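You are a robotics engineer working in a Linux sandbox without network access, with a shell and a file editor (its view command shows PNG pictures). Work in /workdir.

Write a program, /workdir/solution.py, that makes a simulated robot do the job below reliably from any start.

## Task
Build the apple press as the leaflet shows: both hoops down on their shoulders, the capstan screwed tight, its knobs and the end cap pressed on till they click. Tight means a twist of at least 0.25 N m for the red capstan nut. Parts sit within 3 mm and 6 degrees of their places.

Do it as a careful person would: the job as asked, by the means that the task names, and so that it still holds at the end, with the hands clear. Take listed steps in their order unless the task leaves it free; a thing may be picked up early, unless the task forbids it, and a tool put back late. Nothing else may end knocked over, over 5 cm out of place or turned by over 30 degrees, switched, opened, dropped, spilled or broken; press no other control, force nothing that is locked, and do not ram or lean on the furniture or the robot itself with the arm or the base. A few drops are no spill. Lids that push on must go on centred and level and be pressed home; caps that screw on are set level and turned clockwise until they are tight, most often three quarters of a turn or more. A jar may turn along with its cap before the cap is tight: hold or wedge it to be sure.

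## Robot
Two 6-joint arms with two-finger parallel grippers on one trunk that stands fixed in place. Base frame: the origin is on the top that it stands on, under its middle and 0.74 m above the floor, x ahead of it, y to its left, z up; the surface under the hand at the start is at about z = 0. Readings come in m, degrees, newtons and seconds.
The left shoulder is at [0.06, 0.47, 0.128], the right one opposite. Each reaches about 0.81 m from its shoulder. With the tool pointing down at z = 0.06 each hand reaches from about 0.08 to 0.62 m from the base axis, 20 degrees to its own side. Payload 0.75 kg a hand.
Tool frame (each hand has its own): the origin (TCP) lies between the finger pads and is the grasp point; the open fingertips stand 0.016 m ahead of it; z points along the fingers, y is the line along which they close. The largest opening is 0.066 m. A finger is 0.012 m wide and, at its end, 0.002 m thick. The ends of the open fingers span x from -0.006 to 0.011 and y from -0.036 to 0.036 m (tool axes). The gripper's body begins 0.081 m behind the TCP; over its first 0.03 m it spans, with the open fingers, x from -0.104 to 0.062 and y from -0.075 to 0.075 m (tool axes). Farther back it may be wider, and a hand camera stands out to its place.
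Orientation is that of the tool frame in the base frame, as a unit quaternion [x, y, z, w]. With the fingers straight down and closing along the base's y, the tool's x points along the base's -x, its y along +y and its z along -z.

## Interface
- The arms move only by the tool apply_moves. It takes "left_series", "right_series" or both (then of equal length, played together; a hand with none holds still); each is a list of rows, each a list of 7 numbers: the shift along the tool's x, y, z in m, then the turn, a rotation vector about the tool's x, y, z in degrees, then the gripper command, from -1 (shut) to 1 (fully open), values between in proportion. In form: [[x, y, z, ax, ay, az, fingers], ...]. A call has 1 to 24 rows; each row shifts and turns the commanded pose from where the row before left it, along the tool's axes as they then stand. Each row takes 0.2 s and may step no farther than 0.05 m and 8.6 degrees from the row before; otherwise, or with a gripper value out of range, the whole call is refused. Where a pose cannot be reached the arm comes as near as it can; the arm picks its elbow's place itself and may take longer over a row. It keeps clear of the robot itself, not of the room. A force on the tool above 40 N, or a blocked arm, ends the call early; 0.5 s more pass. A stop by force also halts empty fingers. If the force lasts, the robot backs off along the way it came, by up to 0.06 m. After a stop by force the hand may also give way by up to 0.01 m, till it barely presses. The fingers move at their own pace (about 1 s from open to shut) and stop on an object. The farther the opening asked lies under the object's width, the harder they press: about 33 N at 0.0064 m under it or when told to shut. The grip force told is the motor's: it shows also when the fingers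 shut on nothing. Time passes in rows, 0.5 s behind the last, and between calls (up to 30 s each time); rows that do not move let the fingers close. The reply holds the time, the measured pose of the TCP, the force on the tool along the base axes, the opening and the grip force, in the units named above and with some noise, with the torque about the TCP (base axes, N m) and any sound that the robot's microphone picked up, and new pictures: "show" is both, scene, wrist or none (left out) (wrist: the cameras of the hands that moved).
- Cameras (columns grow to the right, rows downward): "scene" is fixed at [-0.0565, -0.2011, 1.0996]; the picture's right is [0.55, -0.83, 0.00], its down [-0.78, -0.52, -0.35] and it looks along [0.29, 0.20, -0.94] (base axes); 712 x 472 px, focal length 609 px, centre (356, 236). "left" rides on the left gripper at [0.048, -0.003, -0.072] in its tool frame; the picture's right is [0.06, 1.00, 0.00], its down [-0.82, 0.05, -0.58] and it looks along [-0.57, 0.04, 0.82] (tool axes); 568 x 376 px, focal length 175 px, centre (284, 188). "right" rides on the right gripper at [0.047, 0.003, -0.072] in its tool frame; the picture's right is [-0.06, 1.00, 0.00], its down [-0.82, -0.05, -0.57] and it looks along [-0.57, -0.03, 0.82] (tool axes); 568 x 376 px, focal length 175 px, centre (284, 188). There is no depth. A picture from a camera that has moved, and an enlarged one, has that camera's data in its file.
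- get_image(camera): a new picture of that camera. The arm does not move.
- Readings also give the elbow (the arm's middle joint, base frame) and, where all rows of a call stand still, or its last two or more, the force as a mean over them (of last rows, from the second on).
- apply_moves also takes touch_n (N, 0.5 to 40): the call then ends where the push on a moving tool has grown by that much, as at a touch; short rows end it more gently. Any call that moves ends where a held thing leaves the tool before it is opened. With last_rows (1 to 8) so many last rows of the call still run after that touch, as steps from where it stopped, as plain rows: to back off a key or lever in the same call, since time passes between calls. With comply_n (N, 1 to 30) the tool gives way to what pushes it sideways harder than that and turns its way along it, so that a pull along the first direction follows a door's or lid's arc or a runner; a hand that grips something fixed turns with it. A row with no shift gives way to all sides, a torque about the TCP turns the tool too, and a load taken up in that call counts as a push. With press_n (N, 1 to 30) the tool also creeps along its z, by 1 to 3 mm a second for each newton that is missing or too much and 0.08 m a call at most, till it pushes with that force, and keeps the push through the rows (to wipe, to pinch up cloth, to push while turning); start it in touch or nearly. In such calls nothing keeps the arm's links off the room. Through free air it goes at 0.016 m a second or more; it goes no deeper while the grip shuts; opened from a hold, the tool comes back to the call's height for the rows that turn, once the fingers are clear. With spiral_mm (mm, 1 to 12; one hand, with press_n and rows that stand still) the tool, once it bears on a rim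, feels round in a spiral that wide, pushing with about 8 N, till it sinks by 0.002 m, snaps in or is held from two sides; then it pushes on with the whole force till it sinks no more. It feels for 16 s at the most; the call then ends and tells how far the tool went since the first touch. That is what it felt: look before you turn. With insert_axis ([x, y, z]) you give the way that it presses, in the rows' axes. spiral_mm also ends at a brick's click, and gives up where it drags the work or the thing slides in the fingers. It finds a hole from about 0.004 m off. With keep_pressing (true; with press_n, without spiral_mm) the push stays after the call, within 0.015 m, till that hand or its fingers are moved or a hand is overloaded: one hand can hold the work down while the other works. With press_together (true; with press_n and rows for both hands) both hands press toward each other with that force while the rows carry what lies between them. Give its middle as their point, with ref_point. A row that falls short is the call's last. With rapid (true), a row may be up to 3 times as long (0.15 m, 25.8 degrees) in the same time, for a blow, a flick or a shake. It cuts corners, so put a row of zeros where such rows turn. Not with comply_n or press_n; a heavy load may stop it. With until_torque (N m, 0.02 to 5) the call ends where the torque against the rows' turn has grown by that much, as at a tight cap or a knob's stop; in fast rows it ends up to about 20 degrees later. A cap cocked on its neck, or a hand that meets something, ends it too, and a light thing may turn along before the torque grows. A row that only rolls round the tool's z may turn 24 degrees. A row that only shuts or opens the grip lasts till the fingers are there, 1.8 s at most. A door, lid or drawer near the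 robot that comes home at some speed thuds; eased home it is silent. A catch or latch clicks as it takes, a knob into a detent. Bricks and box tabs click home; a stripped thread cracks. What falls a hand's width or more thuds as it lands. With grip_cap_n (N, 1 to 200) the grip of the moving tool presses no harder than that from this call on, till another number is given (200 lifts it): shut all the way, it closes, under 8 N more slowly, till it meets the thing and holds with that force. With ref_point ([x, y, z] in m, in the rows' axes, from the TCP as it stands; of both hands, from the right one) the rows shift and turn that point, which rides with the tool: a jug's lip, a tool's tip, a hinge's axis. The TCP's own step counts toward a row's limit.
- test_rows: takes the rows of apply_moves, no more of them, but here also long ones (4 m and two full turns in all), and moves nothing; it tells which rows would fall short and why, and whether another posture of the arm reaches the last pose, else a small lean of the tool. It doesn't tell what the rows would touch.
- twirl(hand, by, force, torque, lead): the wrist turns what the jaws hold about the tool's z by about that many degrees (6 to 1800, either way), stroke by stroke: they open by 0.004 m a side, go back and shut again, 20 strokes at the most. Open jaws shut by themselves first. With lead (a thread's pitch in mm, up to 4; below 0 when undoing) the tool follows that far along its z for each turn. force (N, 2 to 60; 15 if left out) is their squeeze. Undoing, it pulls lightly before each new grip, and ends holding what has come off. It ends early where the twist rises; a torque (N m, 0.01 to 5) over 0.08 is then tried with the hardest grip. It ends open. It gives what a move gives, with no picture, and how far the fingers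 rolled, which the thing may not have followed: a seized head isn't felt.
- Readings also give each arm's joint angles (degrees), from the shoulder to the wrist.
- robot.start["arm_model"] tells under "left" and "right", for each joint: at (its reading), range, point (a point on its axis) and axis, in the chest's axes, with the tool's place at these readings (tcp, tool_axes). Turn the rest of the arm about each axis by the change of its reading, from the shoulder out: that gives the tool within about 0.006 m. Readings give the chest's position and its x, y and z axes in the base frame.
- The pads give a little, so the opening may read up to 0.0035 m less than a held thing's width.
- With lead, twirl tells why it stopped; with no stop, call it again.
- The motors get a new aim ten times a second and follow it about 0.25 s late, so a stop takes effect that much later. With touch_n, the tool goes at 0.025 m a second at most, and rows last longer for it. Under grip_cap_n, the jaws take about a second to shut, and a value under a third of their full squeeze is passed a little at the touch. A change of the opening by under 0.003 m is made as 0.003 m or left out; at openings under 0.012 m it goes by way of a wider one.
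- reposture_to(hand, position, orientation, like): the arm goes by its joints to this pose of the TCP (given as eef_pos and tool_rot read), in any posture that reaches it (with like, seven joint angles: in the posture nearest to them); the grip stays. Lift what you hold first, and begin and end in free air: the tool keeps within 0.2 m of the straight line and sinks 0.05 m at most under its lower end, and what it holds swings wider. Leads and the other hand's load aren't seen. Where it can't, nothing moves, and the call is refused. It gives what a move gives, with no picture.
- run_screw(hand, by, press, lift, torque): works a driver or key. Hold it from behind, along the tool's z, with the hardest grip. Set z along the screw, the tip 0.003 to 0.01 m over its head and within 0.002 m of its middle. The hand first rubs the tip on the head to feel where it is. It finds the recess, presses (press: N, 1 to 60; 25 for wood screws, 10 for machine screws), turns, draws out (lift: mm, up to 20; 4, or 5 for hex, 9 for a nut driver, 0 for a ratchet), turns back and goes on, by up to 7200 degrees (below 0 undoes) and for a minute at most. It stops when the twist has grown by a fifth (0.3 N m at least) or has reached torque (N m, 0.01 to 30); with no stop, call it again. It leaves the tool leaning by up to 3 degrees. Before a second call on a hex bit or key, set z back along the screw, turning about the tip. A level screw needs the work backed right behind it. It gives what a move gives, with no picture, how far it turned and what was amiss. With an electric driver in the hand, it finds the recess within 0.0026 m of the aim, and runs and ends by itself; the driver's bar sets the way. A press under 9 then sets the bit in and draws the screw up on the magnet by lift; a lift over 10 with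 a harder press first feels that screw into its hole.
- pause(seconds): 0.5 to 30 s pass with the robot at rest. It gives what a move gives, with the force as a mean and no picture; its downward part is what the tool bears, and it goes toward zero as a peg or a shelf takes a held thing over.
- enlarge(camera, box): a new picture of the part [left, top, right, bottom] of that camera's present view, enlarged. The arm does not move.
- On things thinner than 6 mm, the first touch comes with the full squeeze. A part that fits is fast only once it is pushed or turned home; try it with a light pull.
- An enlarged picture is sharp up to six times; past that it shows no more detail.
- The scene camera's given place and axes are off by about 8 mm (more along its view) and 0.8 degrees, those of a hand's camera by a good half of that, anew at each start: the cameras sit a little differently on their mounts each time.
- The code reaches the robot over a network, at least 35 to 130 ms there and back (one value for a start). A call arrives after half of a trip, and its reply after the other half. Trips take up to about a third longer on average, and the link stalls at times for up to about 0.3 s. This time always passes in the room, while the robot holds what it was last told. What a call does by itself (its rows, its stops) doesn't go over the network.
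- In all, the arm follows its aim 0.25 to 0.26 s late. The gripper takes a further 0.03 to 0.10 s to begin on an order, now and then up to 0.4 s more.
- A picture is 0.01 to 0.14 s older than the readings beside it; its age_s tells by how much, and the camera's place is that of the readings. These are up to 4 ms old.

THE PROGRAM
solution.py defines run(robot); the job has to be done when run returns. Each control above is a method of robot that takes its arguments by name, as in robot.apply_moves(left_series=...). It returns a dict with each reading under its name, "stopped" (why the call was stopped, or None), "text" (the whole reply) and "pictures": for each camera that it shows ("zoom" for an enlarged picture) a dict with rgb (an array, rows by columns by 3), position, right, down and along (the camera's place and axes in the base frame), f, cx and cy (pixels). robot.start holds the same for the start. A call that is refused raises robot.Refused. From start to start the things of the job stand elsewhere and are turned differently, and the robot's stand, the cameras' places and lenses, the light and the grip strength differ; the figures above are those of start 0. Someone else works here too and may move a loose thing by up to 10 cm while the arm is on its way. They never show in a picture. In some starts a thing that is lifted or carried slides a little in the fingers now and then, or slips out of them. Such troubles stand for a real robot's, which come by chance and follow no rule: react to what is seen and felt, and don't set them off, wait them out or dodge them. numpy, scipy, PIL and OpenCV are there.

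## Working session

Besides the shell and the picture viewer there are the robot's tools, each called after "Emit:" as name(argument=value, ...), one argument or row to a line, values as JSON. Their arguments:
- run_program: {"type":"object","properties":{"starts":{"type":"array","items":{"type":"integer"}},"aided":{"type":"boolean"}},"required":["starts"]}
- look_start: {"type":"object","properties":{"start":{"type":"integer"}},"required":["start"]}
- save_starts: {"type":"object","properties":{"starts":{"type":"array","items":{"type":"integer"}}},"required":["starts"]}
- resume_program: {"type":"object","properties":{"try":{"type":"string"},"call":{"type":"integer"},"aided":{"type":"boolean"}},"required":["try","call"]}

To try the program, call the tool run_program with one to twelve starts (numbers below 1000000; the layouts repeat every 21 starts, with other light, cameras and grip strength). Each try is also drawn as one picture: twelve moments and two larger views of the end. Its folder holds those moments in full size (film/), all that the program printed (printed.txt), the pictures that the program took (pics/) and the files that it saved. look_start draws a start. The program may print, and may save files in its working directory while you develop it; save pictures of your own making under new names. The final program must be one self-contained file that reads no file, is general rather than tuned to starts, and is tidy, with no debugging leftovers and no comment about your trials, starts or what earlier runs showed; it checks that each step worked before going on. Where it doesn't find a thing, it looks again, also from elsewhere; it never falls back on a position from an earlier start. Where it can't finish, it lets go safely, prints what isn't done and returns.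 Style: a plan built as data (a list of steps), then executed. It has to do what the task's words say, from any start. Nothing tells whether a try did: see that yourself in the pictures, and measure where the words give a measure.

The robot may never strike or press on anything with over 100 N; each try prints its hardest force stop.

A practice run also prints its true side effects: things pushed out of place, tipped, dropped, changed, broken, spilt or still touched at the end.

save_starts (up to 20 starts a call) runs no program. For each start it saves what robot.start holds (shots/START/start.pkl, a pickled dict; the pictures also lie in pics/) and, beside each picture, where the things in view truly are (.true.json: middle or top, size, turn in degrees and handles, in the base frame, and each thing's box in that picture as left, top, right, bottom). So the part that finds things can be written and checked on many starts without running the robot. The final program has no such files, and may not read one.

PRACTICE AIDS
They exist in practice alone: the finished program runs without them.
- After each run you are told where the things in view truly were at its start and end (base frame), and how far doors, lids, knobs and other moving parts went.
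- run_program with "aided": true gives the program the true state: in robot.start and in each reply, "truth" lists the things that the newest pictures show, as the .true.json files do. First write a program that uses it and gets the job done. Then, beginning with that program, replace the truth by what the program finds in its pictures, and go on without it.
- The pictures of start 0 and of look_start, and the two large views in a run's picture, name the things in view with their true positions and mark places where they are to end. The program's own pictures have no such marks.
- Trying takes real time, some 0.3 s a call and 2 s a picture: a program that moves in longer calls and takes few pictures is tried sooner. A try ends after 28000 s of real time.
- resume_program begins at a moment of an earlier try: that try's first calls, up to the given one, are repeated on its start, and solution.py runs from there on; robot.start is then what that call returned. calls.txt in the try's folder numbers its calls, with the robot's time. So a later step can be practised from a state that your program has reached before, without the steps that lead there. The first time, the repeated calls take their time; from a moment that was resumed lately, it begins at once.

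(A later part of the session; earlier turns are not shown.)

```bash
cd /workdir; cat x/dev.py x/e5.py x/e6.py x/e7.py x/e9.py x/e11.py; cat off.py ed.py
```

```text
# ======================= development harness (not part of the final program)
import os, pickle, time, traceback, base64
np.set_printoptions(precision=2, suppress=True, linewidth=220)
KINDS = {k.name: k for k in LOOSE + [PAN, LEAFLET, RACK, STAND]}
STATE = None
class Spy:
    def __init__(s, robot, calls=0):
        s.r, s.start, s.Refused, s.n, s.t = robot, robot.start, robot.Refused, calls, robot.start['time']
        global SPY; SPY = s; os.makedirs('dbg', exist_ok=True)
    def __getattr__(s, name):
        def call(**k):
            r = getattr(s.r, name)(**k); s.n += 1; s.t = r.get('time', s.t); s.last = r
            if name not in ('enlarge', 'get_image'):
                hs = [h for h in ('left', 'right') if h + '_series' in k] or [k.get('hand', 'left')]; h = hs[0]
                o = {a: (np.round(b, 3).tolist() if isinstance(b, (list, float)) else b) for a, b in k.items() if 'series' not in a}
                extra = [l for l in r['text'].split('\n') if not l.startswith(('left_', 'right_', 'time', 'chest', 'left joints', 'right joints'))]
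                log(f"  {name[:5]} {'+'.join(x[0] for x in hs)} n={len(k.get(h + '_series', []))} {o or ''} p={np.array(r[h + '_eef_pos']) * 1000} F={np.array(r.get(h + '_mean force', r[h + '_ft_force']))} T={np.array(r[h + '_ft_torque'])} o={r[h + '_opening'] * 1000:.1f} {' '.join(extra)[:300]}")
            return r
        return call
def log(*a):
    with open('log.txt', 'a') as f: print(f'{SPY.n} {SPY.t:.0f}s', *a, file=f)
def overlay(name, pic, items, note=''):
    k = min(1, 1100 / pic.size[0]); im = cv2.resize(pic.rgb, None, fx=k, fy=k, interpolation=cv2.INTER_AREA)
    for mesh, pose, bl in items:
        o = Outline(pic, mesh, pose, bl, 3, most=400); m = o.match(np.zeros(len(o.pixels)), 1.2)[2]
        for p, v in zip(o.pixels, m):
            u, w = np.round((p + .5) * k - .5).astype(int); im[w, u] = (0, 255, 0) if v > .3 else (0, 120, 255)
    cv2.putText(im, f'{SPY.n} {name} {note}', (4, 14), 0, .5, (255, 255, 0), 1, 16)
    cv2.imwrite(f'dbg/{SPY.n:04d}_{name}.jpg', im[..., ::-1], [1, 93])
def fmt(pose): s = six_of(pose); return f'{s[:3] / MM}{s[3:] / DEG}'
_sight, _gauge, _review = Cell.sight, Cell.gauge, Cell.review
def sight_(s, arm, pic, thing, *a, **k):
    t0, p0 = arm.tool(), thing.pose; r = _sight(s, arm, pic, thing, *a, **k)
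    log(f'sight {thing.kind.name} {r:.2f} tool moved {(arm.tool() - t0)[:3, 3] / MM} {rotvec(arm.tool() @ inv(t0)) / DEG} thing {(thing.pose - p0)[:2, 3] / MM} {wrap(yaw_of(thing.pose) - yaw_of(p0)) / DEG:.1f}')
    items = [(thing.kind.mesh, inv(pic.pose) @ thing.pose, pic.covers + s.blockers(pic, thing.middle, thing))]
    if arm.load: items.append((*pic.covers[1], pic.covers[:1]))
    overlay('sight', pic, items, f'{r:.2f}'); return r
def gauge_(s, arm, pic, *a, **k):
    p0 = arm.load.pose; r = _gauge(s, arm, pic, *a, **k)
    log(f'gauge {arm.load.kind.name} {r:.2f} {fmt(shift(*-PAD) @ arm.load.pose @ inv(p0) @ shift(*PAD))}')
    overlay('gauge', pic, [(*pic.covers[1], pic.covers[:1])], f'{r:.2f}'); return r
def review_(s, pic, *a, **k):
    was = {t: t.pose for t in s.loose}; _review(s, pic, *a, **k)
    log('review: lost', [(t.kind.name, (t.middle * 1000).round().tolist()) for t in was if t not in s.loose], 'new', [(t.kind.name, round(float(t.rating), 2), (t.middle * 1000).round().tolist()) for t in s.loose if t not in was],
        'moved', np.array([np.linalg.norm((t.pose - was[t])[:3, 3]) / MM for t in was if t.pose is not was[t]]).round(), 'missing', [k.name for k in s.missing()])
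    overlay('review', pic, [(t.kind.mesh, inv(pic.pose) @ t.pose, pic.covers) for t in s.things() if t.kind is not STAND and pic.inside(pic.project(t.middle)) and carry(inv(pic.pose), t.middle)[2] > .06])
Cell.sight, Cell.gauge, Cell.review = sight_, gauge_, review_
_examine = Cell.examine
def examine_(s, arm, thing, *a, **k):
    p0 = thing.pose; r = _examine(s, arm, thing, *a, **k)
    log(f'examine {thing.kind.name} {r:.2f} moved {fmt(inv(p0) @ thing.pose)} at {fmt(inv(s.pan.pose) @ thing.pose)}')
    pic = s.last_shot; overlay('examine', pic, [(thing.kind.mesh, inv(pic.pose) @ thing.pose, pic.covers + s.blockers(pic, thing.middle, thing))], f'{r:.2f}'); return r
_shoot = Cell.shoot
def shoot_(s, *a, **k):
    s.last_shot = _shoot(s, *a, **k); return s.last_shot
Cell.examine, Cell.shoot = examine_, shoot_
_send = Arm.send
def send_(s, *a, **k):
    r = _send(s, *a, **k)
    if not s.adrift:
        P = s.nominal(s.joints + 1e-5 * np.eye(7, 6)); J = np.array([np.r_[(p - P[6])[:3, 3], rotvec(p @ inv(P[6]))] for p in P[:6]]) / 1e-5
        with open('kp.txt', 'a') as f: print(SPY.n, int(s.side == 'right'), *s.joints, *(s.aim - s.joints), *(J @ np.r_[s.force, s.torque]), file=f)
    return r
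Arm.send = send_
_follow = Arm.follow
def follow_(s, path, *a, **k):
    r = _follow(s, path, *a, **k); log(f'    miss {(s.tool(path[-1]) - s.tool())[:3, 3] / MM} q {(path[-1] - s.joints) / DEG} at {(s.joints / DEG).round()}'); return r
Arm.follow = follow_
def pack(v):
    if isinstance(v, Lag): return {'lag': dict(vars(v))}
    if isinstance(v, Thing): return ('thing', v.kind.name, v.pose, v.rating)
    return [pack(u) for u in v] if isinstance(v, list) else v
def unpack(v):
    if isinstance(v, dict) and 'lag' in v: l = Lag(); vars(l).update(v['lag']); return l
    if isinstance(v, tuple) and len(v) == 4 and isinstance(v[0], str) and v[0] == 'thing': return Thing(KINDS[v[1]], v[2], v[3])
    return [unpack(u) for u in v] if isinstance(v, list) else v
def save(cell, tag):
    st = dict(n=SPY.n, tag=tag, cell={k: pack(v) for k, v in vars(cell).items() if k not in ('robot', 'arms', 'last_shot')},
              arms=[{k: pack(v) for k, v in vars(a).items() if k not in ('robot', 'lens', 'reply')} for a in cell.arms],
              pics={a.side: dict(f=a.lens.f, cx=a.lens.centre[0] + .5, cy=a.lens.centre[1] + .5, size=a.lens.size) for a in cell.arms})
    pickle.dump(st, open(f'state_{SPY.n:04d}.pkl', 'wb')); log('=====', tag)
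def restore(robot, st):
    cell = Cell.__new__(Cell); cell.robot = robot; vars(cell).update({k: unpack(v) for k, v in st['cell'].items()}); cell.arms = []; cell.bench = cell.fixed[0]
    for d in st['arms']:
        a = Arm.__new__(Arm); vars(a).update({k: unpack(v) for k, v in d.items()}); a.robot = robot; p = st['pics'][a.side]
        a.lens = Picture(dict(p, rgb=np.zeros((*p['size'][::-1], 3), np.uint8), right=X, down=Y, along=Z, position=0 * X)); cell.arms.append(a)
    return cell
def opening(robot):
    """The cell, fresh or restored."""
    if STATE:
        st = pickle.loads(base64.b64decode(STATE)); cell = restore(Spy(robot, st['n']), st)
        for a in cell.arms: a.read(robot.start)
        return cell
    cell = Cell(Spy(robot)); cell.begin(); log('errors', *[f'{a.errors[:6] / DEG} {a.errors[6:9] / MM} {a.errors[12:15] / MM} {a.errors[15:] / DEG} lag {(a.lag.sizes.T / DEG).round(2).tolist()}' for a in cell.arms])
    save(cell, 'begun'); return cell
def snap(cell, name='snap', size=0.13, z=0.08):
    pic = Picture(cell.robot.get_image(camera='scene')['pictures']['scene']); pic.pose = pic.told @ cell.askew
    c = pic.project(cell.pan.pose[:3, 3] + z * Z); h = np.array([1.5, 1]) * size * pic.f / 1.05
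    r = cell.robot.enlarge(camera='scene', box=np.clip(np.r_[c - h, c + h], 0, np.r_[pic.size, pic.size]).tolist())
    cv2.imwrite(f'dbg/{SPY.n:04d}_{name}.jpg', r['pictures']['zoom']['rgb'][..., ::-1], [1, 93])
    if 'truth' in r: log('truth', [(t['name'][:9], np.round(carry(inv(cell.pan.pose), t['centre']) * 1000).tolist(), t['tilt']) for t in r['truth'] if np.linalg.norm((t['centre'] - cell.pan.pose[:3, 3])[:2]) < .1 and ('stave' not in t['name'] or abs(t['centre'][2] - .075) > .001) and 'pan' not in t['name']])
def run(robot):
    try:
        experiment(opening(robot))
    except Exception as e:
        log(traceback.format_exc()); print('EXC', repr(e)[:200])
    log('cpu', time.process_time())

for _n in ('line_up','feel_in','lower'):
    def _w(f,n):
        def g(s,*a,**k):
            r=f(s,*a,**k); log(n,r,s.offset()/MM,'tilt',rotvec(inv(s.place)@s.arm.tool()@s.arm.load.pose)/DEG,'drop',s.choice.drop,s.choice.door); return r
        return g
    setattr(Placing,_n,_w(getattr(Placing,_n),_n))
def experiment(cell):
    for kind,where in ([(DRAIN,on_axis(25,SPINDLE_TOP,90))]+[(STAVE,hardest_pocket)]*8)[len(cell.built):]:
        for attempt in range(3):
            try:
                seat=where(cell,kind); arm=fetch(cell,kind,seat); save(cell,'has '+kind.name)
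                p=Placing(cell,arm,seat); p.enter(); p.lower(); p.let_go(); cell.built.append(Thing(kind,p.place)); snap(cell); save(cell,kind.name+' in'); break
            except Trouble as e:
                log('TROUBLE',e); print(e)
                if any(a.load for a in cell.arms): raise
                cell.take_stock()
        else: return

def note(p,tag): log(tag,p.offset()/MM,'tilt',rotvec(inv(p.place)@p.arm.tool()@p.arm.load.pose)/DEG,'drop',p.choice.drop,'grip at',carry(inv(p.place),p.arm.tool()[:3,3])/MM)
def hoop_seat(cell,kind,height,release):
    return Seat(cell.pan,shift(z=height*MM)@kind.twins,(SPINDLE_TOP-height)*MM,(release-height)*MM,0.018,yielding=tuple(t for t in cell.built if t.kind is STAVE))
def experiment(cell):
    for kind,height,gate in ((BLACK_HOOP,55.3,97.3),(SILVER_HOOP,97.3,115.3)):
        seat=hoop_seat(cell,kind,height,gate-4); arm=fetch(cell,kind,seat); save(cell,'has '+kind.name)
        p=Placing(cell,arm,seat); p.present(); note(p,'presented')
        p.look(0.003,(0.3,1.5)); p.line_up((130-height)*MM,0.0015); note(p,'over staves')
        p.look(0.003,(0.3,1.5)); p.line_up((gate+6-height)*MM,0.0008); note(p,'over gate')
        p.look(0.003,(0.3,1.5)); note(p,'over gate'); snap(cell)
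        arm.move(p.tool_at((gate-5-height)*MM),0.002,free=False); note(p,'in'); p.look(0.003,(0.3,1.5)); note(p,'in'); snap(cell)
        arm.grip(0.008); arm.load=None; arm.move(arm.tool()@shift(z=-HOVER),0.009)
        cell.built.append(Thing(kind,p.place)); snap(cell)
        pic=cell.shoot(arm,carry(cell.pan.pose,PAN.mesh.points),4); cell.sight(arm,pic,cell.pan); save(cell,kind.name+' in')

def note(p,tag): log(tag,p.offset()/MM,'tilt',rotvec(inv(p.place)@p.arm.tool()@p.arm.load.pose)/DEG,'drop',p.choice.drop,'grip at',carry(inv(p.place),p.arm.tool()[:3,3])/MM)
for _n in ('feel_in','lower'):
    def _w(f,n):
        def g(s,*a,**k):
            r=f(s,*a,**k); note(s,f'{n} {r}'); return r
        return g
    setattr(Placing,_n,_w(getattr(Placing,_n),_n))
def experiment(cell):
    for t in cell.built:
        z={STAVE:26,DRAIN:26,BLACK_HOOP:58,SILVER_HOOP:100}.get(t.kind)
        if z: t.pose[2,3]=z*MM
    for kind,z,drop in ((PRESS_PLATE,44,80),(BLOCK,72,60),(BLOCK,100,30),(WASHER,128,30))[len(cell.built)-11:]:
        seat=on_axis(z,SPINDLE_TOP,drop)(cell,kind); arm=fetch(cell,kind,seat); save(cell,'has '+kind.name)
        p=Placing(cell,arm,seat); p.enter(); p.lower(); p.let_go(); cell.built.append(Thing(kind,p.place)); snap(cell)
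        pic=cell.shoot(arm,carry(cell.pan.pose,PAN.mesh.points),4); cell.sight(arm,pic,cell.pan); save(cell,kind.name+' in')
    seat=Seat(cell.pan,np.array([shift(z=.163)@turn(a*DEG*Z) for a in range(0,360,15)]),0.009)
    arm=fetch(cell,CAPSTAN,seat); save(cell,'has capstan')
    p=Placing(cell,arm,seat); p.enter(); snap(cell); p.look(0.003,(0.3,1.5)); note(p,'on'); save(cell,'capstan on')

def see_capstan(cell,arm,cap):
    pic=cell.shoot(arm,np.vstack([carry(cell.pan.pose,PAN.mesh.points),carry(cap.pose,CAPSTAN.mesh.points)]),4); cell.sight(arm,pic,cell.pan,0.004)
    f=fit([(pic,CAPSTAN.mesh,pic.covers+cell.blockers(pic,cap.middle,cap))],lambda x:[inv(pic.pose)@cap.pose@twist(x)],[.001,.001,.003,.02,.02,.1],(30,14,6,3))
    cap.pose=cap.pose@twist(f.x); log('capstan',round(f.score,2),fmt(inv(cell.pan.pose)@cap.pose),'pan yaw',yaw_of(cell.pan.pose)/DEG); overlay('cap',pic,[(CAPSTAN.mesh,inv(pic.pose)@cap.pose,pic.covers)])
TURNS=np.arange(0,331,7.5)*DEG
def arc(cell,arm,tool):
    poses=np.array([about(cell.pan.pose[:3,3],turn(-a*Z))@tool for a in TURNS])
    ok=np.r_[strain(arm,poses)<4,False]
    return poses[:ok.argmin()]
def best_stroke(cell,cap):
    best=(-1,)
    for arm in cell.arms:
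        for g in grasps((0,0,13),31,(0,180,-20,20,160,200),np.arange(-40,41,10)*DEG):
            poses=arc(cell,arm,cap.pose@g.pose); v=len(poses)*7.5-40*g.penalty
            if len(poses)>2 and v>best[0]:
                j=arm.joints_for(backed(poses[0],np.linspace(0,HOVER,4)))
                if Space(cell.things()).gaps(arm,j,.045).min()>.002: best=v,arm,g,len(poses)
    return best[1:]
def experiment(cell):
    cap=cell.built[-1]
    for stroke in range(14):
        arm,g,n=best_stroke(cell,cap); log('stroke',arm.side,n,g.penalty)
        arm.fingers=.045; cell.travel(arm,arm.joints_for(cap.pose@g.pose@shift(z=-HOVER))); see_capstan(cell,arm,cap)
        pose=cap.pose@g.pose; settle(arm,pose@shift(z=-.6*HOVER),.0025,tries=2); creep(arm,pose); arm.grip(0)
        start=arm.tool(); poses=arc(cell,arm,start); poses=np.array([shift(z=-.003*min(1,k/3)-.003*k/48)@p for k,p in enumerate(poses)])
        stopped=arm.follow(arm.joints_for(poses[1:]),free=False,until_torque=.4)
        move=arm.tool()@inv(start); log('turned',yaw_of(move)/DEG%360-360,'down',(arm.tool()-start)[2,3]/MM,stopped)
        cap.pose=about(cell.pan.pose[:3,3],flat(0,0,yaw_of(move),-.003*len(poses)/48))@cap.pose
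        if stopped:
            save(cell,'stopped'); arm.send([arm.aim]*3); see_capstan(cell,arm,cap); break
        arm.grip(.045); arm.move(shift(z=.03)@arm.tool()@shift(z=-.005)) if arm.allows(arm.joints_for(shift(z=.03)@arm.tool())) else arm.move(shift(z=.02)@shift(*unit(arm.shoulder-arm.tool()[:3,3])*.005)@arm.tool())
def note(p,tag): log(tag,p.offset()/MM,'tilt',rotvec(inv(p.place)@p.arm.tool()@p.arm.load.pose)/DEG,'drop',p.choice.drop,'grip at',carry(inv(p.place),p.arm.tool()[:3,3])/MM,'z',(inv(p.place)@p.arm.tool())[:3,2])
for _n in ('feel_in','lower'):
    def _w(f,n):
        def g(s,*a,**k):
            r=f(s,*a,**k); note(s,f'{n} {r}'); return r
        return g
    setattr(Placing,_n,_w(getattr(Placing,_n),_n))
def experiment(cell):
    arm=cell.arms[1]; nut=cell.built[-1]; arm.fingers=0; log('tight',tighten(cell,arm)); let_go(arm,APPROACH); nut.pose=nut.pose@turn(8*DEG*Z); cell.examine(arm,nut,.15); save(cell,'tight')
    for kind,seat in [(KNOB,Seat(nut,shift(x,0,.0159)@KNOB.twins,.0161)) for x in (.0521,-.0521)]+[(CAP,Seat(cell.pan,shift(z=.158)@CAP.twins,.014))]:
        arm=fetch(cell,kind,seat); save(cell,'has '+kind.name)
        p=Placing(cell,arm,seat); p.enter(); save(cell,'entered')
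        for h in (.008,.004,0):
            arm.move(p.tool_at(h),.002,free=False); note(p,f'down {h}')
        for f in (5,10,15,20,25,30):
            arm.lean(p.point,f*DOWN); note(p,f'lean {f}'); p.look(.002,(.5,2)); note(p,'seen')
            if 'click' in arm.reply['text']: break
        arm.lean(p.point,0*DOWN); let_go(arm); t=Thing(kind,p.place); cell.built.append(t); cell.examine(arm,t); snap(cell); save(cell,kind.name+' on')
from cal import *
import json
exec(open('/workdir/x/dev.py').read().split('_sight, _gauge')[0].split('class Spy')[0])
_d=open('/workdir/x/dev.py').read(); exec(_d[_d.index('def pack'):_d.index('def opening')])
def state(run,n=None):
    fs=sorted(glob.glob(f'/workdir/runs/{run}/state_*.pkl')); f=[x for x in fs if n is None or int(x[-8:-4])<=n][-1]
    cell=restore(None,pickle.load(open(f,'rb'))); return cell
def picture(run,n,cell=None,side=None,opening=None):
    calls=[int(l.split()[0]) for l in open(f'/workdir/runs/{run}/calls.txt') if 'enlarge' in l or 'get_image' in l]
    fs=sorted((x for x in glob.glob(f'/workdir/runs/{run}/pics/*.png') if '/000_' not in x),key=lambda x:int(x.split('/')[-1].split('_')[0]))
    f=fs[calls.index(n)-len(calls)]; d=json.load(open(f[:-4]+'.json')); d['rgb']=cv2.imread(f)[...,::-1].copy()
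    p=Picture(d)
    if side:
        arm=cell.arms[side=='right']; arm.joints=arm.solve(p.told@inv(arm.mount)); arm.nudge=np.eye(4); p.pose=arm.camera(); hand=inv(p.pose)@arm.tool()
        p.covers=[(finger_mesh(opening or arm.opening),hand)]
        if arm.load: p.covers.append((arm.load.kind.mesh,hand@arm.load.pose))
    return p
def overhead(run,n,cell):
    """n: call of the last tile"""
    ps=[picture(run,k) for k in range(n-15,n+1)]; whole=picture(run,n-16).rgb; h,w=whole.shape[0]//4,whole.shape[1]//4; rows=[]
    for i in range(4):
        rows.append(np.hstack([np.minimum(ps[4*i+j].rgb*np.median((whole[i*h:i*h+h,j*w:j*w+w]+1.)/(cv2.resize(ps[4*i+j].rgb,(w,h))+1.),axis=(0,1)),255).astype(np.uint8) for j in range(4)]))
    t=ps[0].told; p=Picture(dict(rgb=np.vstack(rows),f=ps[0].f,cx=ps[0].centre[0]+.5,cy=ps[0].centre[1]+.5,right=t[:3,0],down=t[:3,1],along=t[:3,2],position=t[:3,3])); p.pose=p.told@cell.askew; return p
def tintmap(p):
    t=tints(p); im=np.zeros_like(p.rgb)
    for k,c in dict(bench=(0,90,0),red=(255,0,0),wood=(255,160,60),brass=(255,255,0),black=(60,60,160),pale=(255,255,255)).items(): im[t[k]]=c
    return im
def sub(f,a,b):
    f='/workdir/src/'+f if '/' not in f else f
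    s=open(f).read(); assert s.count(a)==1,(f,a,s.count(a)); open(f,'w').write(s.replace(a,b))
```

```bash
cd /workdir; ls runs/028_start0 runs/028_start0/dbg; cut -c1-220 runs/028_start0/log.txt | head -90
```

```text
runs/028_start0:
calls.txt
dbg
film
film.png
kp.txt
log.txt
pics
printed.txt
solution.py
state_0710.pkl
state_0720.pkl

runs/028_start0/dbg:
0710_examine.jpg
0710_sight.jpg
0714_review.jpg
0715_sight.jpg
0720_gauge.jpg
0723_gauge.jpg
0723_sight.jpg
679 1235s   apply r n=3  p=[348.5 -20.5 152.6] F=[5.51 8.7  3.93] T=[-0.44  0.08  0.05] o=30.7 
679 1235s     miss [-0.02 -0.07 -1.97] q [ 0.    0.21  0.01 -0.01  0.04  1.8 ] at [57. 38. 48.  1. 93. 66.]
680 1236s   apply r n=3  p=[348.3 -20.5 152.5] F=[-0.69 -2.23  5.65] T=[ 0.02 -0.08  0.35] o=30.4 
680 1236s     miss [ 0.18 -0.11 -1.9 ] q [-0.06  0.22 -0.02  0.1   0.05  2.1 ] at [57. 38. 48.  1. 93. 67.]
681 1238s   apply r n=3  p=[348.4 -20.6 152.5] F=[0.94 0.76 8.71] T=[-0.29 -0.1   0.39] o=30.4 
681 1238s     miss [ 0.05 -0.08 -1.91] q [-0.04  0.19  0.03  0.09  0.01  2.4 ] at [57. 38. 48.  1. 93. 69.]
682 1239s   apply r n=3  p=[348.4 -20.6 152.5] F=[1.16 0.87 9.27] T=[-0.23 -0.15  0.41] o=30.4 
682 1239s     miss [ 0.01 -0.13 -1.92] q [ 0.01  0.16  0.09 -0.04 -0.03  2.1 ] at [57. 38. 48.  1. 93. 70.]
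683 1240s   apply r n=3  p=[348.3 -20.7 152.5] F=[ 0.18 -0.18  9.45] T=[-0.05  0.13  0.41] o=30.4 
683 1240s     miss [ 0.07 -0.13 -1.9 ] q [-0.04  0.12  0.16  0.07 -0.1   1.8 ] at [57. 38. 48.  1. 93. 72.]
684 1241s   apply r n=3  p=[348.3 -20.8 152.5] F=[-1.04 -1.91  7.23] T=[-0.17 -0.2   0.4 ] o=30.4 
684 1241s     miss [ 0.04 -0.09 -1.94] q [-0.03  0.11  0.18  0.06 -0.13  2.11] at [57. 38. 48.  1. 93. 73.]
685 1243s   apply r n=3  p=[348.3 -20.8 152.5] F=[-0.55 -1.96  7.52] T=[-0.14 -0.2   0.42] o=30.4 
685 1243s     miss [-0.01 -0.14 -1.94] q [ 0.02  0.08  0.23 -0.07 -0.16  2.31] at [57. 38. 48.  1. 93. 75.]
686 1244s   apply r n=3  p=[348.2 -20.9 152.4] F=[ 2.47  2.72 11.16] T=[-0.13  0.18  0.41] o=30.4 
686 1244s     miss [ 0.06 -0.09 -1.85] q [-0.06  0.14  0.11  0.13 -0.06  2.01] at [57. 37. 48.  1. 93. 76.]
687 1245s   apply r n=3  p=[348.2 -21.  152.5] F=[-0.93 -2.74  7.04] T=[-0.11 -0.19  0.42] o=30.4 
687 1245s     miss [ 0.01 -0.06 -1.96] q [-0.05  0.13  0.16  0.12 -0.11  2.21] at [57. 37. 48.  1. 93. 78.]
688 1246s   apply r n=3  p=[348.2 -21.  152.4] F=[-0.75 -2.36  7.34] T=[-0.11 -0.2   0.47] o=30.4 
688 1246s     miss [-0.02 -0.12 -1.87] q [-0.01  0.09  0.21  0.02 -0.14  2.11] at [57. 37. 48.  1. 93. 79.]
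689 1248s   apply r n=3  p=[348.3 -20.8 152.5] F=[-3.46 -6.39  4.43] T=[ 0.26 -0.11  0.43] o=30.4 
689 1248s     miss [-0.15 -0.37 -1.96] q [-0.01 -0.08  0.51  0.   -0.35  2.12] at [57. 38. 48.  1. 93. 81.]
690 1249s   apply r n=3  p=[348.2 -20.8 152.6] F=[3.88 4.67 1.06] T=[-0.28 -0.01  0.46] o=30.4 
690 1249s     miss [-0.08 -0.39 -2.07] q [-0.01  0.06  0.29 -0.01 -0.14  2.22] at [57. 37. 48.  1. 93. 82.]
691 1250s   apply r n=3  p=[348.2 -20.9 152.5] F=[0.72 1.09 8.29] T=[-0.05  0.17  0.49] o=30.4 
691 1250s     miss [-0.16 -0.37 -1.99] q [-0.03  0.18  0.06  0.07  0.08  2.32] at [57. 37. 49.  1. 93. 84.]
692 1251s   apply r n=3  p=[348.2 -21.  152.5] F=[-1.15 -2.69  6.94] T=[-0.14 -0.21  0.5 ] o=30.4 
692 1251s     miss [-0.2  -0.31 -1.98] q [-0.02  0.12  0.17  0.06 -0.03  2.23] at [57. 37. 48.  1. 93. 85.]
693 1253s   apply r n=3  p=[348.1 -21.  152.5] F=[-1.7  -4.08  5.86] T=[ 0.02 -0.29  0.46] o=30.4 
693 1253s     miss [-0.15 -0.37 -1.98] q [-0.02  0.1   0.21  0.04 -0.06  2.53] at [57. 37. 48.  1. 93. 87.]
694 1254s   apply r n=3  p=[348.1 -21.1 152.5] F=[-0.95 -2.4   7.4 ] T=[-0.1  -0.22  0.47] o=30.4 
694 1254s     miss [-0.2  -0.34 -1.99] q [ 0.02  0.07  0.25 -0.06 -0.1   2.33] at [57. 37. 48.  1. 93. 88.]
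695 1255s   apply r n=3  p=[348.1 -21.1 152.5] F=[ 3.62  3.65 12.23] T=[-0.38  0.42  0.46] o=30.4 
695 1255s     miss [-0.27 -0.37 -2.01] q [-0.04  0.11  0.19  0.11 -0.02  2.34] at [57. 37. 49.  1. 93. 90.]
696 1256s   apply r n=3  p=[348.  -21.2 152.5] F=[-1.41 -2.93  6.95] T=[-0.06 -0.26  0.51] o=30.4 
696 1256s     miss [-0.23 -0.33 -2.02] q [-0.04  0.1   0.22  0.09 -0.07  2.24] at [57. 37. 49.  1. 93. 91.]
697 1258s   apply r n=3  p=[348.  -21.2 152.5] F=[-0.71 -2.26  6.95] T=[-0.02 -0.25  0.53] o=30.4 
697 1258s     miss [-0.26 -0.34 -2.03] q [-0.03  0.05  0.3   0.08 -0.14  2.34] at [57. 37. 49.  1. 93. 93.]
698 1259s   apply r n=3  p=[347.9 -21.3 152.5] F=[ 0.52 -0.39  7.05] T=[ 0.03 -0.19  0.51] o=30.4 
698 1259s     miss [-0.23 -0.31 -2.02] q [-0.02  0.08  0.25  0.07 -0.1   2.15] at [57. 37. 49.  1. 93. 94.]
699 1260s   apply r n=3  p=[347.9 -21.3 152.5] F=[1.65 1.15 8.9 ] T=[-0.33 -0.07  0.54] o=30.4 
699 1260s     miss [-0.27 -0.32 -2.03] q [-0.02  0.15  0.13  0.06  0.02  2.45] at [57. 37. 49.  1. 93. 96.]
700 1261s   apply r n=3  p=[347.8 -21.6 152.1] F=[1.27 0.39 9.78] T=[-0.05 -0.21  0.56] o=30.4 
700 1261s     miss [-0.24 -0.09 -1.65] q [-0.    0.11  0.13  0.05 -0.04  2.46] at [57. 37. 49.  1. 93. 97.]
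701 1262s   apply r n=3  p=[347.7 -21.6 152. ] F=[ 0.17 -1.53  7.83] T=[-0.06 -0.23  0.53] o=30.4 
701 1262s     miss [-0.19 -0.13 -1.58] q [ 0.03  0.1   0.13 -0.06 -0.05  2.66] at [57. 37. 49.  1. 93. 98.]
702 1264s   apply r n=3  p=[347.6 -21.6 152. ] F=[ 0.65 -1.18  8.9 ] T=[-0.31  0.45  0.58] o=30.4 
702 1264s     miss [-0.17 -0.21 -1.6 ] q [-0.05 -0.01  0.33  0.13 -0.22  2.26] at [ 57.  37.  49.   0.  93. 100.]
703 1265s   apply r n=3  p=[347.5 -21.7 152.1] F=[3.94 5.27 2.94] T=[-0.2  -0.01  0.57] o=30.4 
703 1265s     miss [-0.13 -0.14 -1.69] q [-0.04  0.01  0.31  0.12 -0.22  2.17] at [ 57.  37.  49.   0.  93. 102.]
704 1266s   apply r n=3  p=[347.5 -21.7 152.1] F=[3.03 3.52 3.76] T=[-0.2  -0.2   0.59] o=30.4 
704 1266s     miss [-0.17 -0.14 -1.69] q [-0.03  0.01  0.3   0.11 -0.21  2.47] at [ 57.  37.  49.   0.  93. 103.]
705 1268s   apply r n=3  p=[347.5 -21.8 152.1] F=[5.82 6.26 7.66] T=[-0.43  0.2   0.58] o=30.4 
705 1268s     miss [-0.27 -0.1  -1.7 ] q [ 0.03  0.15  0.06 -0.02  0.03  2.38] at [ 57.  37.  49.   1.  92. 105.]
706 1269s   apply r n=3  p=[347.4 -21.9 152. ] F=[ 0.23 -2.15  6.05] T=[0.   0.24 0.57] o=30.4 
706 1269s     miss [-0.2  -0.04 -1.6 ] q [ 0.02  0.15  0.03 -0.01  0.03  2.38] at [ 57.  37.  49.   0.  92. 106.]
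707 1270s   apply r n=3  p=[347.4 -21.9 152. ] F=[ 0.43 -2.8   6.02] T=[0.01 0.25 0.61] o=30.4 
707 1270s     miss [-0.28 -0.06 -1.61] q [-0.    0.14  0.07  0.07  0.01  2.49] at [ 57.  37.  49.   0.  92. 108.]
707 1270s tight False
708 1271s   apply r n=1  p=[347.3 -22.1 147.5] F=[ 0.31 -0.6   2.46] T=[0.06 0.01 0.08] o=45.5 
709 1274s   apply r n=9  p=[346.4 -22.1 190.7] F=[-0.1  1.4  0.2] T=[-0.04 -0.03 -0.08] o=45.5 
709 1274s     miss [0.71 0.01 1.95] q [-0.02 -0.11 -0.18 -0.12 -0.03  1.27] at [ 57.  40.  36.   1. 103. 107.]
710 1274s sight pan 0.64 tool moved [0.04 0.05 0.32] [-0.09  0.19 -0.  ] thing [-0.02 -0.02] 0.0
710 1274s examine capstan 0.16 moved [-0.02 -0.01 -0.  ][-0.    0.    0.01] at [  0.28  -0.27 134.55][-0.04  0.77 19.98]
710 1274s ===== tight
711 1276s   repos r n=0 {'hand': 'right', 'position': [0.347, -0.022, 0.203], 'like': [57.174, 38.903, 0.0, 35.741, 0.548, 103.282, 107.422], 'orientation': [0.423, 0.906, 0.019, -0.002]} p=[346.4 -22.8 192.1] F=[-4.9 -7
712 1281s   apply r n=24  p=[ 275.7 -570.3  286.3] F=[-0.4 -0.1 -0.2] T=[-0.03  0.   -0.06] o=45.5 
712 1281s     miss [-0.28 -0.16 -0.42] q [ 0.01  0.04  0.05 -0.09  0.05 -0.1 ] at [-25. -22. 101.   0. 101.   0.]
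713 1287s   apply l n=23  p=[123.2 119.6  71. ] F=[-1.   0.6 -0.4] T=[-0.03 -0.06  0.05] o=34.5 
713 1287s     miss [ 3.51  0.74 -0.07] q [-0.5   0.21 -0.28 -0.19  0.37 -0.2 ] at [ 65.  17. 104.  27.  79.  42.]
714 1287s review: lost [] new [] moved [2.] missing []
715 1287s sight knob 0.70 tool moved [-0.19  0.06 -1.39] [-0.09 -0.14 -0.12] thing [ 0.19 -0.06] 0.0
716 1289s   apply l n=5  p=[120.9 123.1  57.3] F=[ 0.6 -0.2 -0.3] T=[0.03 0.   0.05] o=34.5 
716 1289s     miss [-0.12  0.86 -1.3 ] q [ 0.03  0.16  0.07 -0.13  0.01  0.21] at [ 65.  18. 106.  27.  76.  41.]
717 1292s   apply l n=9 {'touch_n': 20} p=[109.3 126.   31. ] F=[ 0.5 -0.3 -0.6] T=[ 0.04 -0.02 -0.01] o=34.5 
717 1292s     miss [-0.08  0.55  0.37] q [ 0.06 -0.25  0.24 -0.13 -0.21  0.12] at [ 67.  20. 109.  29.  72.  41.]
718 1293s   apply l n=1  p=[109.5 125.7  30.9] F=[ 0.76 -1.91 -0.41] T=[ 0.06  0.01 -0.06] o=20.9 
719 1295s   apply l n=9  p=[109.6 125.9  67.2] F=[ 0.6 -0.5 -0.2] T=[0.07 0.02 0.03] o=20.9 
719 1295s     miss [-0.59  0.59 -0.61] q [ 0.05  0.15 -0.02 -0.01  0.19 -0.21] at [ 67.  16. 107.  28.  77.  43.]
720 1295s gauge knob 0.61 [ 0.92  0.2  -0.64][0.06 1.39 0.71]
720 1295s ===== has knob
721 1302s   apply l n=24  p=[399.3  23.  262.6] F=[-8.4  5.1 -2.7] T=[ 0.07 -0.01  0.09] o=20.9 
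722 1304s   apply l n=6  p=[407.9  17.1 220.7] F=[-4.1  1.7 -0.8] T=[-0.07 -0.06  0.02] o=20.9 
722 1304s     miss [ 1.41 -0.74 -1.85] q [-0.03  0.52 -0.61  0.01  0.02  0.46] at [ 34.  48.  40.  68.  97. -91.]
723 1304s gauge knob 0.61 [-0.07 -0.04  0.03][ 0.06 -0.21 -0.05]
723 1304s sight capstan 0.24 tool moved [0. 0. 0.] [0. 0. 0.] thing [0. 0.] 0.0
723 1304s Traceback (most recent call last):
  File "solution.py", line 1961, in run
    experiment(opening(robot))
    ~~~~~~~~~~^^^^^^^^^^^^^^^^
```

View /workdir/start0/pics/000_scene.png

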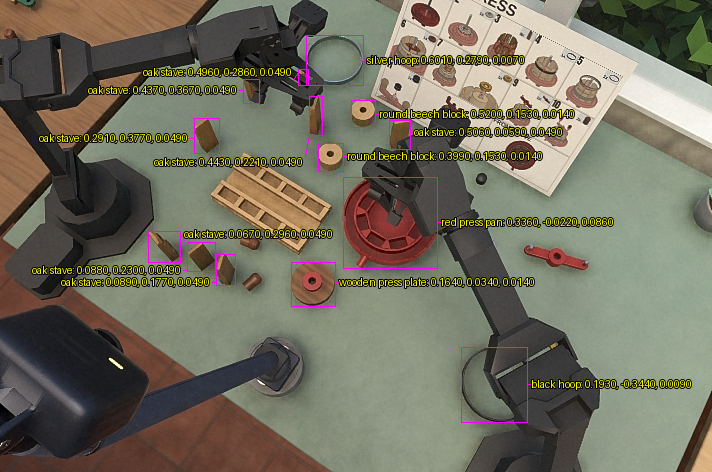

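```bash
cd /workdir; cat x/e10.py; cut -c1-200 runs/027_start0/log.txt | grep -v miss | head -70; tail -12 runs/026_start0/log.txt | cut -c1-250
```

```text
def experiment(cell):
    arm=cell.arms[1]; cap=cell.built[-1]; arm.fingers=0; q0=arm.joints.copy(); y0=yaw_of(arm.tool())
    def look():
        pic=cell.shoot(arm,np.vstack([carry(cell.pan.pose,PAN.mesh.points),carry(cap.pose,CAPSTAN.mesh.points)]),4); cell.sight(arm,pic,cell.pan,0.002)
        fs=[(fit([(pic,CAPSTAN.mesh,pic.covers+cell.blockers(pic,cap.middle,cap))],lambda x:[inv(pic.pose)@cap.pose@turn(a*DEG*Z)@twist(x)],[.001,.001,.002,.02,.02,.1],(30,14,6,3)),a) for a in (-10,0,10,20)]
        f,a=max(fs,key=lambda p:p[0].score); cap.pose=cap.pose@turn(a*DEG*Z)@twist(f.x); overlay('cap',pic,[(CAPSTAN.mesh,inv(pic.pose)@cap.pose,pic.covers)])
        return f'{f.score:.2f} cap {yaw_of(inv(cell.pan.pose)@cap.pose)/DEG:.1f} z {cap.pose[2,3]/MM:.1f} pan {yaw_of(cell.pan.pose)/DEG:.1f}'
    log('XX',look())
    for step,n in ((1.5,8),(-1.5,16),(1.5,16)):
        for k in range(n):
            a=arm.aim+np.r_[0,0,0,0,0,step*DEG]; arm.send([a,a,a])
            log('XX',f'aim {(arm.aim-q0)[5]/DEG:.1f} yaw {wrap(yaw_of(arm.tool())-y0)/DEG:.1f} Tz {arm.torque[2]:.2f}',look() if k%2 else '')
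679 1234s sight pan 0.60 tool moved [0.29 0.59 0.19] [-0.17  0.22  0.  ] thing [-0.03 -0.08] -0.1
679 1234s XX 0.53 cap 24.4 z 135.9 pan -0.1
680 1236s   apply r n=3  p=[348.5 -20.4 152.6] F=[0.06 0.01 0.34] T=[-0.02  0.02  0.08] o=30.4 
680 1236s XX aim 1.6 yaw 0.4 Tz 0.08 
681 1237s   apply r n=3  p=[348.3 -20.4 152.6] F=[1.83 2.21 2.11] T=[-0.07  0.11  0.52] o=30.4 
682 1237s sight pan 0.67 tool moved [ 0.12 -0.05 -0.19] [-0.    0.1   0.01] thing [-0.01 -0.  ] -0.1
682 1237s XX aim 3.1 yaw -0.5 Tz 0.52 0.54 cap 25.0 z 135.9 pan -0.1
683 1239s   apply r n=3  p=[348.2 -20.4 152.6] F=[5.   5.56 5.39] T=[-0.3   0.08  0.87] o=30.4 
683 1239s XX aim 4.6 yaw -1.0 Tz 0.87 
684 1240s   apply r n=3  p=[348.2 -20.6 152.5] F=[5.13 6.76 6.14] T=[-0.51  0.18  0.36] o=30.4 
685 1240s sight pan 0.62 tool moved [ 0.16  0.05 -0.25] [ 0.06  0.05 -0.02] thing [-0.02  0.02] 0.1
685 1240s XX aim 6.1 yaw -3.5 Tz 0.36 0.53 cap 22.2 z 135.6 pan 0.0
686 1242s   apply r n=3  p=[348.2 -20.6 152.5] F=[-3.67 -7.12 -0.14] T=[ 0.19 -0.26  0.34] o=30.4 
686 1242s XX aim 7.6 yaw -5.0 Tz 0.34 
687 1243s   apply r n=3  p=[348.2 -20.6 152.5] F=[2.44 2.15 2.33] T=[-0.08  0.19  0.83] o=30.4 
688 1243s sight pan 0.64 tool moved [ 0.12  0.02 -0.28] [-0.03  0.04 -0.01] thing [-0.01  0.01] 0.1
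688 1243s XX aim 9.1 yaw -5.8 Tz 0.83 0.54 cap 19.8 z 135.7 pan 0.1
689 1244s   apply r n=3  p=[348.1 -20.6 152.6] F=[2.18 0.28 2.19] T=[-0.06  0.01  1.33] o=30.4 
689 1244s XX aim 10.6 yaw -6.3 Tz 1.33 
690 1246s   apply r n=3  p=[348.1 -20.7 152.5] F=[ 1.19 -1.36  1.53] T=[ 0.07 -0.1   1.45] o=30.7 
691 1246s sight pan 0.64 tool moved [ 0.04 -0.07 -0.23] [ 0.09 -0.06 -0.01] thing [-0.    0.03] 0.1
691 1246s XX aim 12.1 yaw -7.6 Tz 1.45 0.53 cap 18.3 z 135.6 pan 0.2
692 1247s   apply r n=3  p=[348.1 -20.7 152.5] F=[3.7  3.28 4.13] T=[-0.29  0.09  0.67] o=30.7 
692 1247s XX aim 10.6 yaw -7.8 Tz 0.67 
693 1249s   apply r n=3  p=[348.1 -20.7 152.5] F=[-0.14 -1.53  0.12] T=[-0.09 -0.04  0.16] o=30.7 
694 1249s sight pan 0.65 tool moved [ 0.38  0.03 -1.1 ] [-0.1  -0.13  0.02] thing [-0.04 -0.02] -0.1
694 1249s XX aim 9.1 yaw -7.8 Tz 0.16 0.52 cap 17.9 z 135.5 pan 0.1
695 1250s   apply r n=3  p=[348.1 -20.7 152.5] F=[-3.08 -3.68 -0.12] T=[ 0.19 -0.03 -0.31] o=30.4 
695 1250s XX aim 7.6 yaw -6.9 Tz -0.31 
696 1252s   apply r n=3  p=[348.1 -20.7 152.6] F=[-4.98 -5.43 -0.2 ] T=[ 0.12 -0.01 -0.63] o=30.4 
697 1252s sight pan 0.36 tool moved [0. 0. 0.] [ 0.  0. -0.] thing [0. 0.] 0.0
697 1252s XX aim 6.1 yaw -6.2 Tz -0.63 0.53 cap 18.0 z 136.2 pan 0.1
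698 1253s   apply r n=3  p=[348.4 -20.7 152.6] F=[-2.95 -2.79  0.  ] T=[-0.06 -0.03 -0.56] o=30.7 
698 1253s XX aim 4.6 yaw -4.3 Tz -0.56 
699 1254s   apply r n=3  p=[348.5 -20.6 152.6] F=[-5.09 -5.94 -0.17] T=[ 0.09 -0.04 -0.55] o=30.7 
700 1254s sight pan 0.36 tool moved [-0.77  0.31 -1.33] [-0.68  0.08 -0.08] thing [0.08 0.05] 0.4
700 1254s XX aim 3.1 yaw -3.0 Tz -0.55 0.54 cap 17.6 z 138.3 pan 0.5
701 1256s   apply r n=3  p=[348.6 -20.5 152.7] F=[-1.15 -0.09 -0.15] T=[-0.12 -0.01 -0.5 ] o=31.0 
701 1256s XX aim 1.6 yaw -1.3 Tz -0.50 
702 1257s   apply r n=3  p=[348.6 -20.5 152.7] F=[-0.86  0.23 -0.09] T=[-0.13 -0.02 -0.46] o=31.0 
703 1257s sight pan 0.14 tool moved [0. 0. 0.] [-0.  0. -0.] thing [0. 0.] 0.0
703 1257s XX aim 0.1 yaw 0.3 Tz -0.46 0.52 cap 17.6 z 138.7 pan 0.5
704 1259s   apply r n=3  p=[348.7 -20.4 152.7] F=[-0.35  0.11 -0.11] T=[-0.12  0.05 -0.44] o=31.3 
704 1259s XX aim -1.4 yaw 1.9 Tz -0.44 
705 1260s   apply r n=3  p=[348.7 -20.3 152.7] F=[-0.89  0.14  0.23] T=[-0.1   0.04 -0.4 ] o=31.3 
706 1260s sight pan 0.14 tool moved [0. 0. 0.] [-0.  0. -0.] thing [0. 0.] 0.0
706 1260s XX aim -2.9 yaw 3.4 Tz -0.40 0.55 cap 17.7 z 138.7 pan 0.5
707 1262s   apply r n=3  p=[348.8 -20.3 152.7] F=[-0.57  0.42 -0.07] T=[-0.11  0.   -0.43] o=31.3 
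707 1262s XX aim -4.4 yaw 5.0 Tz -0.43 
708 1263s   apply r n=3  p=[348.8 -20.2 152.7] F=[-1.   -0.11 -0.02] T=[-0.12  0.   -0.36] o=31.6 
709 1263s sight pan 0.16 tool moved [0. 0. 0.] [ 0. -0.  0.] thing [0. 0.] 0.0
709 1263s XX aim -5.9 yaw 6.5 Tz -0.36 0.56 cap 17.9 z 138.9 pan 0.5
710 1265s   apply r n=3  p=[348.8 -20.1 152.7] F=[-0.77  0.19 -0.39] T=[-0.06  0.01 -0.35] o=31.6 
710 1265s XX aim -7.4 yaw 8.3 Tz -0.35 
711 1266s   apply r n=3  p=[348.9 -20.  152.7] F=[0.77 2.61 0.37] T=[-0.21  0.04 -0.32] o=31.6 
712 1266s sight pan 0.13 tool moved [0. 0. 0.] [-0. -0. -0.] thing [0. 0.] 0.0
712 1266s XX aim -8.9 yaw 10.0 Tz -0.32 0.53 cap 18.2 z 138.8 pan 0.5
713 1268s   apply r n=3  p=[349.  -19.6 152.7] F=[1.13 2.74 1.43] T=[-0.16  0.07 -0.27] o=31.6 
713 1268s XX aim -10.4 yaw 11.2 Tz -0.27 
714 1269s   apply r n=3  p=[349.1 -19.6 152.7] F=[0.81 1.59 1.12] T=[-0.06  0.07 -0.26] o=31.6 
715 1269s sight pan 0.17 tool moved [0. 0. 0.] [ 0. -0.  0.] thing [0. 0.] 0.0
715 1269s XX aim -11.9 yaw 12.6 Tz -0.26 0.55 cap 18.0 z 139.2 pan 0.5
716 1271s   apply r n=3  p=[349.1 -19.6 152.7] F=[-2.1  -4.03  0.15] T=[ 0.15 -0.13  0.2 ] o=31.3 
716 1271s XX aim -10.4 yaw 12.7 Tz 0.20 
717 1272s   apply r n=3  p=[348.8 -19.6 152.7] F=[-0.72 -2.16  0.25] T=[ 0.07 -0.04  0.32] o=31.6 
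718 1272s sight pan 0.09 tool moved [0. 0. 0.] [-0. -0.  0.] thing [0. 0.] 0.0
718 1272s XX aim -8.9 yaw 11.4 Tz 0.32 0.52 cap 17.9 z 140.1 pan 0.5
719 1274s   apply r n=3  p=[348.8 -19.7 152.7] F=[0.51 0.19 0.35] T=[0.02 0.03 0.36] o=31.6 
719 1274s XX aim -7.4 yaw 10.2 Tz 0.36 
720 1275s   apply r n=3  p=[348.5 -19.8 152.7] F=[ 0.16 -0.28  0.97] T=[0.01 0.11 0.3 ] o=31.6 
675 1225s   apply r n=9 {'touch_n': 20} p=[343.2 -22.7 153.7] F=[3.  6.1 1.6] T=[-0.02  0.09 -0.02] o=45.5 
675 1225s     miss [-0.51  1.    9.16] q [ 0.13  0.08 -1.91 -0.05  1.53  0.11] at [  57.   36.   50.    0.   93. -158.]
676 1226s   apply r n=1  p=[342.9 -22.3 153.6] F=[3.14 4.35 0.79] T=[0.06 0.19 0.02] o=31.6 
677 1232s   apply r n=24 {'until_torque': 0.4} p=[348.8 -17.8 152.9] F=[-1.1 -2.9 11.2] T=[-0.1  -0.08  0.16] o=31.6 
678 1234s   apply r n=19 {'until_torque': 0.4} p=[348.5 -20.5 152.4] F=[ 0.1 -0.1 -0.3] T=[-0.08  0.07 -0.6 ] o=30.7 stopped in row 7 (right hand): the torque grew by the amount asked; the commanded pose is now the measured one
678 1234s     miss [-3.21 -3.04 -4.5 ] q [ 0.08 -1.4   3.32  0.09 -1.93 98.11] at [57. 38. 47.  1. 94. 66.]
678 1234s turned -224.2567960803801 down -1.1684294053774802 stopped in row 7 (right hand): the torque grew by the amount asked; the commanded pose is now the measured one
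678 1234s ===== stopped
679 1235s   apply r n=3  p=[348.5 -20.4 152.3] F=[-0.97 -0.56 -0.14] T=[ 0.16 -0.01 -0.29] o=30.4 
680 1235s sight pan 0.59 tool moved [0.27 0.47 0.39] [-0.14  0.23 -0.02] thing [-0.12 -0.19] 0.1
680 1235s capstan 0.24 [ -0.03  -0.31 136.47][-0.57 -0.24 21.36] pan yaw 0.08759716900491803
680 1235s cpu 6.205500249
```

View /workdir/runs/028_start0/dbg/0710_examine.jpg

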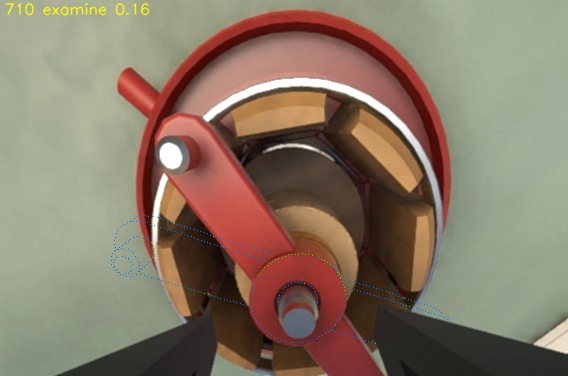

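```bash
cd /workdir; cat runs/028_start0/printed.txt | cut -c1-600; echo; cat runs/027_start0/printed.txt | cut -c1-600; grep -E "stroke|turned|capstan 0|until" runs/026_start0/log.txt | cut -c1-230
```

```text
EXC Trouble('the capstan does not show where it was')

592 1007s stroke right 36 0.1264790694742372
595 1016s capstan 0.55 [ -0.79   0.05 145.79][ -0.28   0.48 -40.52] pan yaw -0.1976170210862307
600 1028s   apply r n=24 {'until_torque': 0.4} p=[349.9 -21.7 165.2] F=[5.3 8.3 4.2] T=[-0.39  0.17  0.11] o=31.6 
601 1031s   apply r n=11 {'until_torque': 0.4} p=[344.5 -24.5 164.6] F=[-5.1 -9.1  0.2] T=[0.11 0.03 0.15] o=31.6 
601 1031s turned -262.21991295279474 down -1.5090994687835535 None
603 1034s stroke right 44 0.1264790694742372
607 1047s capstan 0.53 [ -0.26  -0.23 145.22][ 0.08 -0.53 56.93] pan yaw -0.11180951071655179
611 1058s   apply r n=24 {'until_torque': 0.4} p=[349.9 -16.7 172.2] F=[4.1 5.2 0.2] T=[ 0.07 -0.12  0.11] o=31.3 
612 1062s   apply r n=19 {'until_torque': 0.4} p=[344.4 -24.7 171.4] F=[ 1.3  1.9 -0.1] T=[0.16 0.12 0.11] o=31.3 
612 1062s turned -322.3568223209416 down -2.368509797774143 None
614 1065s stroke right 30 0.1264790694742372
617 1074s capstan 0.58 [ -0.4    0.28 143.54][-0.06  0.49 96.08] pan yaw -0.1869290501564273
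622 1086s   apply r n=24 {'until_torque': 0.4} p=[346.8 -22.  168.2] F=[2.6 2.9 2. ] T=[-0.05  0.32  0.09] o=31.6 
623 1088s   apply r n=5 {'until_torque': 0.4} p=[345.1 -22.2 168.2] F=[4.9 6.  4.7] T=[-0.12  0.25  0.11] o=31.6 
623 1088s turned -217.2946892794502 down -1.2625287306229915 None
625 1091s stroke right 44 0.1264790694742372
628 1102s capstan 0.49 [ -0.42  -0.14 142.28][   0.36    0.25 -121.4 ] pan yaw -0.10322678667758572
633 1115s   apply r n=24 {'until_torque': 0.4} p=[350.9 -15.8 160.1] F=[ 6.  10.9  6.4] T=[-0.12  0.09  0.11] o=31.6 
634 1119s   apply r n=19 {'until_torque': 0.4} p=[344.2 -26.3 158.9] F=[6.2 8.  4.7] T=[ 0.06 -0.15  0.12] o=31.3 
634 1119s turned -321.9808415554415 down -2.4557363261595855 None
636 1122s stroke right 30 0.1264790694742372
639 1131s capstan 0.55 [ -0.2    0.23 141.25][ -0.79  -0.48 -81.32] pan yaw -0.1745813133639222
644 1144s   apply r n=24 {'until_torque': 0.4} p=[347.  -22.6 159.4] F=[ 7.1 10.3  6.7] T=[-0.2  0.3  0.1] o=31.6 
645 1145s   apply r n=5 {'until_torque': 0.4} p=[345.1 -22.9 159.3] F=[ 6.4 10.1  5.1] T=[ 0.02 -0.09  0.11] o=31.6 
645 1145s turned -217.19667453442344 down -1.9705102199114588 None
647 1148s stroke right 44 0.1264790694742372
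651 1162s capstan 0.47 [ -0.16   0.01 140.47][ 0.43 -1.07 60.64] pan yaw -0.04130215006140183
656 1174s   apply r n=24 {'until_torque': 0.4} p=[350.3 -15.7 157.5] F=[5.6 9.4 6.8] T=[-0.08 -0.03  0.09] o=31.3 
657 1178s   apply r n=19 {'until_torque': 0.4} p=[344.4 -25.9 156. ] F=[ 6.9 10.1  5.8] T=[-0.06  0.16  0.12] o=31.3 
657 1178s turned -322.1827826299394 down -2.9656374788612214 None
659 1181s stroke right 30 0.1264790694742372
662 1191s capstan 0.53 [ -0.37   0.3  138.65][ -0.2    0.52 101.51] pan yaw -0.15442810042233207
667 1204s   apply r n=24 {'until_torque': 0.4} p=[347.1 -22.8 155.8] F=[4.1 5.3 6.7] T=[-0.07  0.15  0.09] o=31.6 
668 1205s   apply r n=6 {'until_torque': 0.4} p=[344.9 -23.3 155.4] F=[-0.1 -1.7  0. ] T=[ 0.07 -0.13  0.13] o=31.6 
668 1205s turned -224.5512046836406 down -2.289535443300877 None
670 1208s stroke right 44 0.1264790694742372
674 1222s capstan 0.51 [ -0.39   0.   137.3 ][   0.82    0.45 -123.76] pan yaw -0.008987411137840578
677 1232s   apply r n=24 {'until_torque': 0.4} p=[348.8 -17.8 152.9] F=[-1.1 -2.9 11.2] T=[-0.1  -0.08  0.16] o=31.6 
678 1234s   apply r n=19 {'until_torque': 0.4} p=[348.5 -20.5 152.4] F=[ 0.1 -0.1 -0.3] T=[-0.08  0.07 -0.6 ] o=30.7 stopped in row 7 (right hand): the torque grew by the amount asked; the commanded pose is now the measured one
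678 1234s turned -224.2567960803801 down -1.1684294053774802 stopped in row 7 (right hand): the torque grew by the amount asked; the commanded pose is now the measured one
680 1235s capstan 0.24 [ -0.03  -0.31 136.47][-0.57 -0.24 21.36] pan yaw 0.08759716900491803
```

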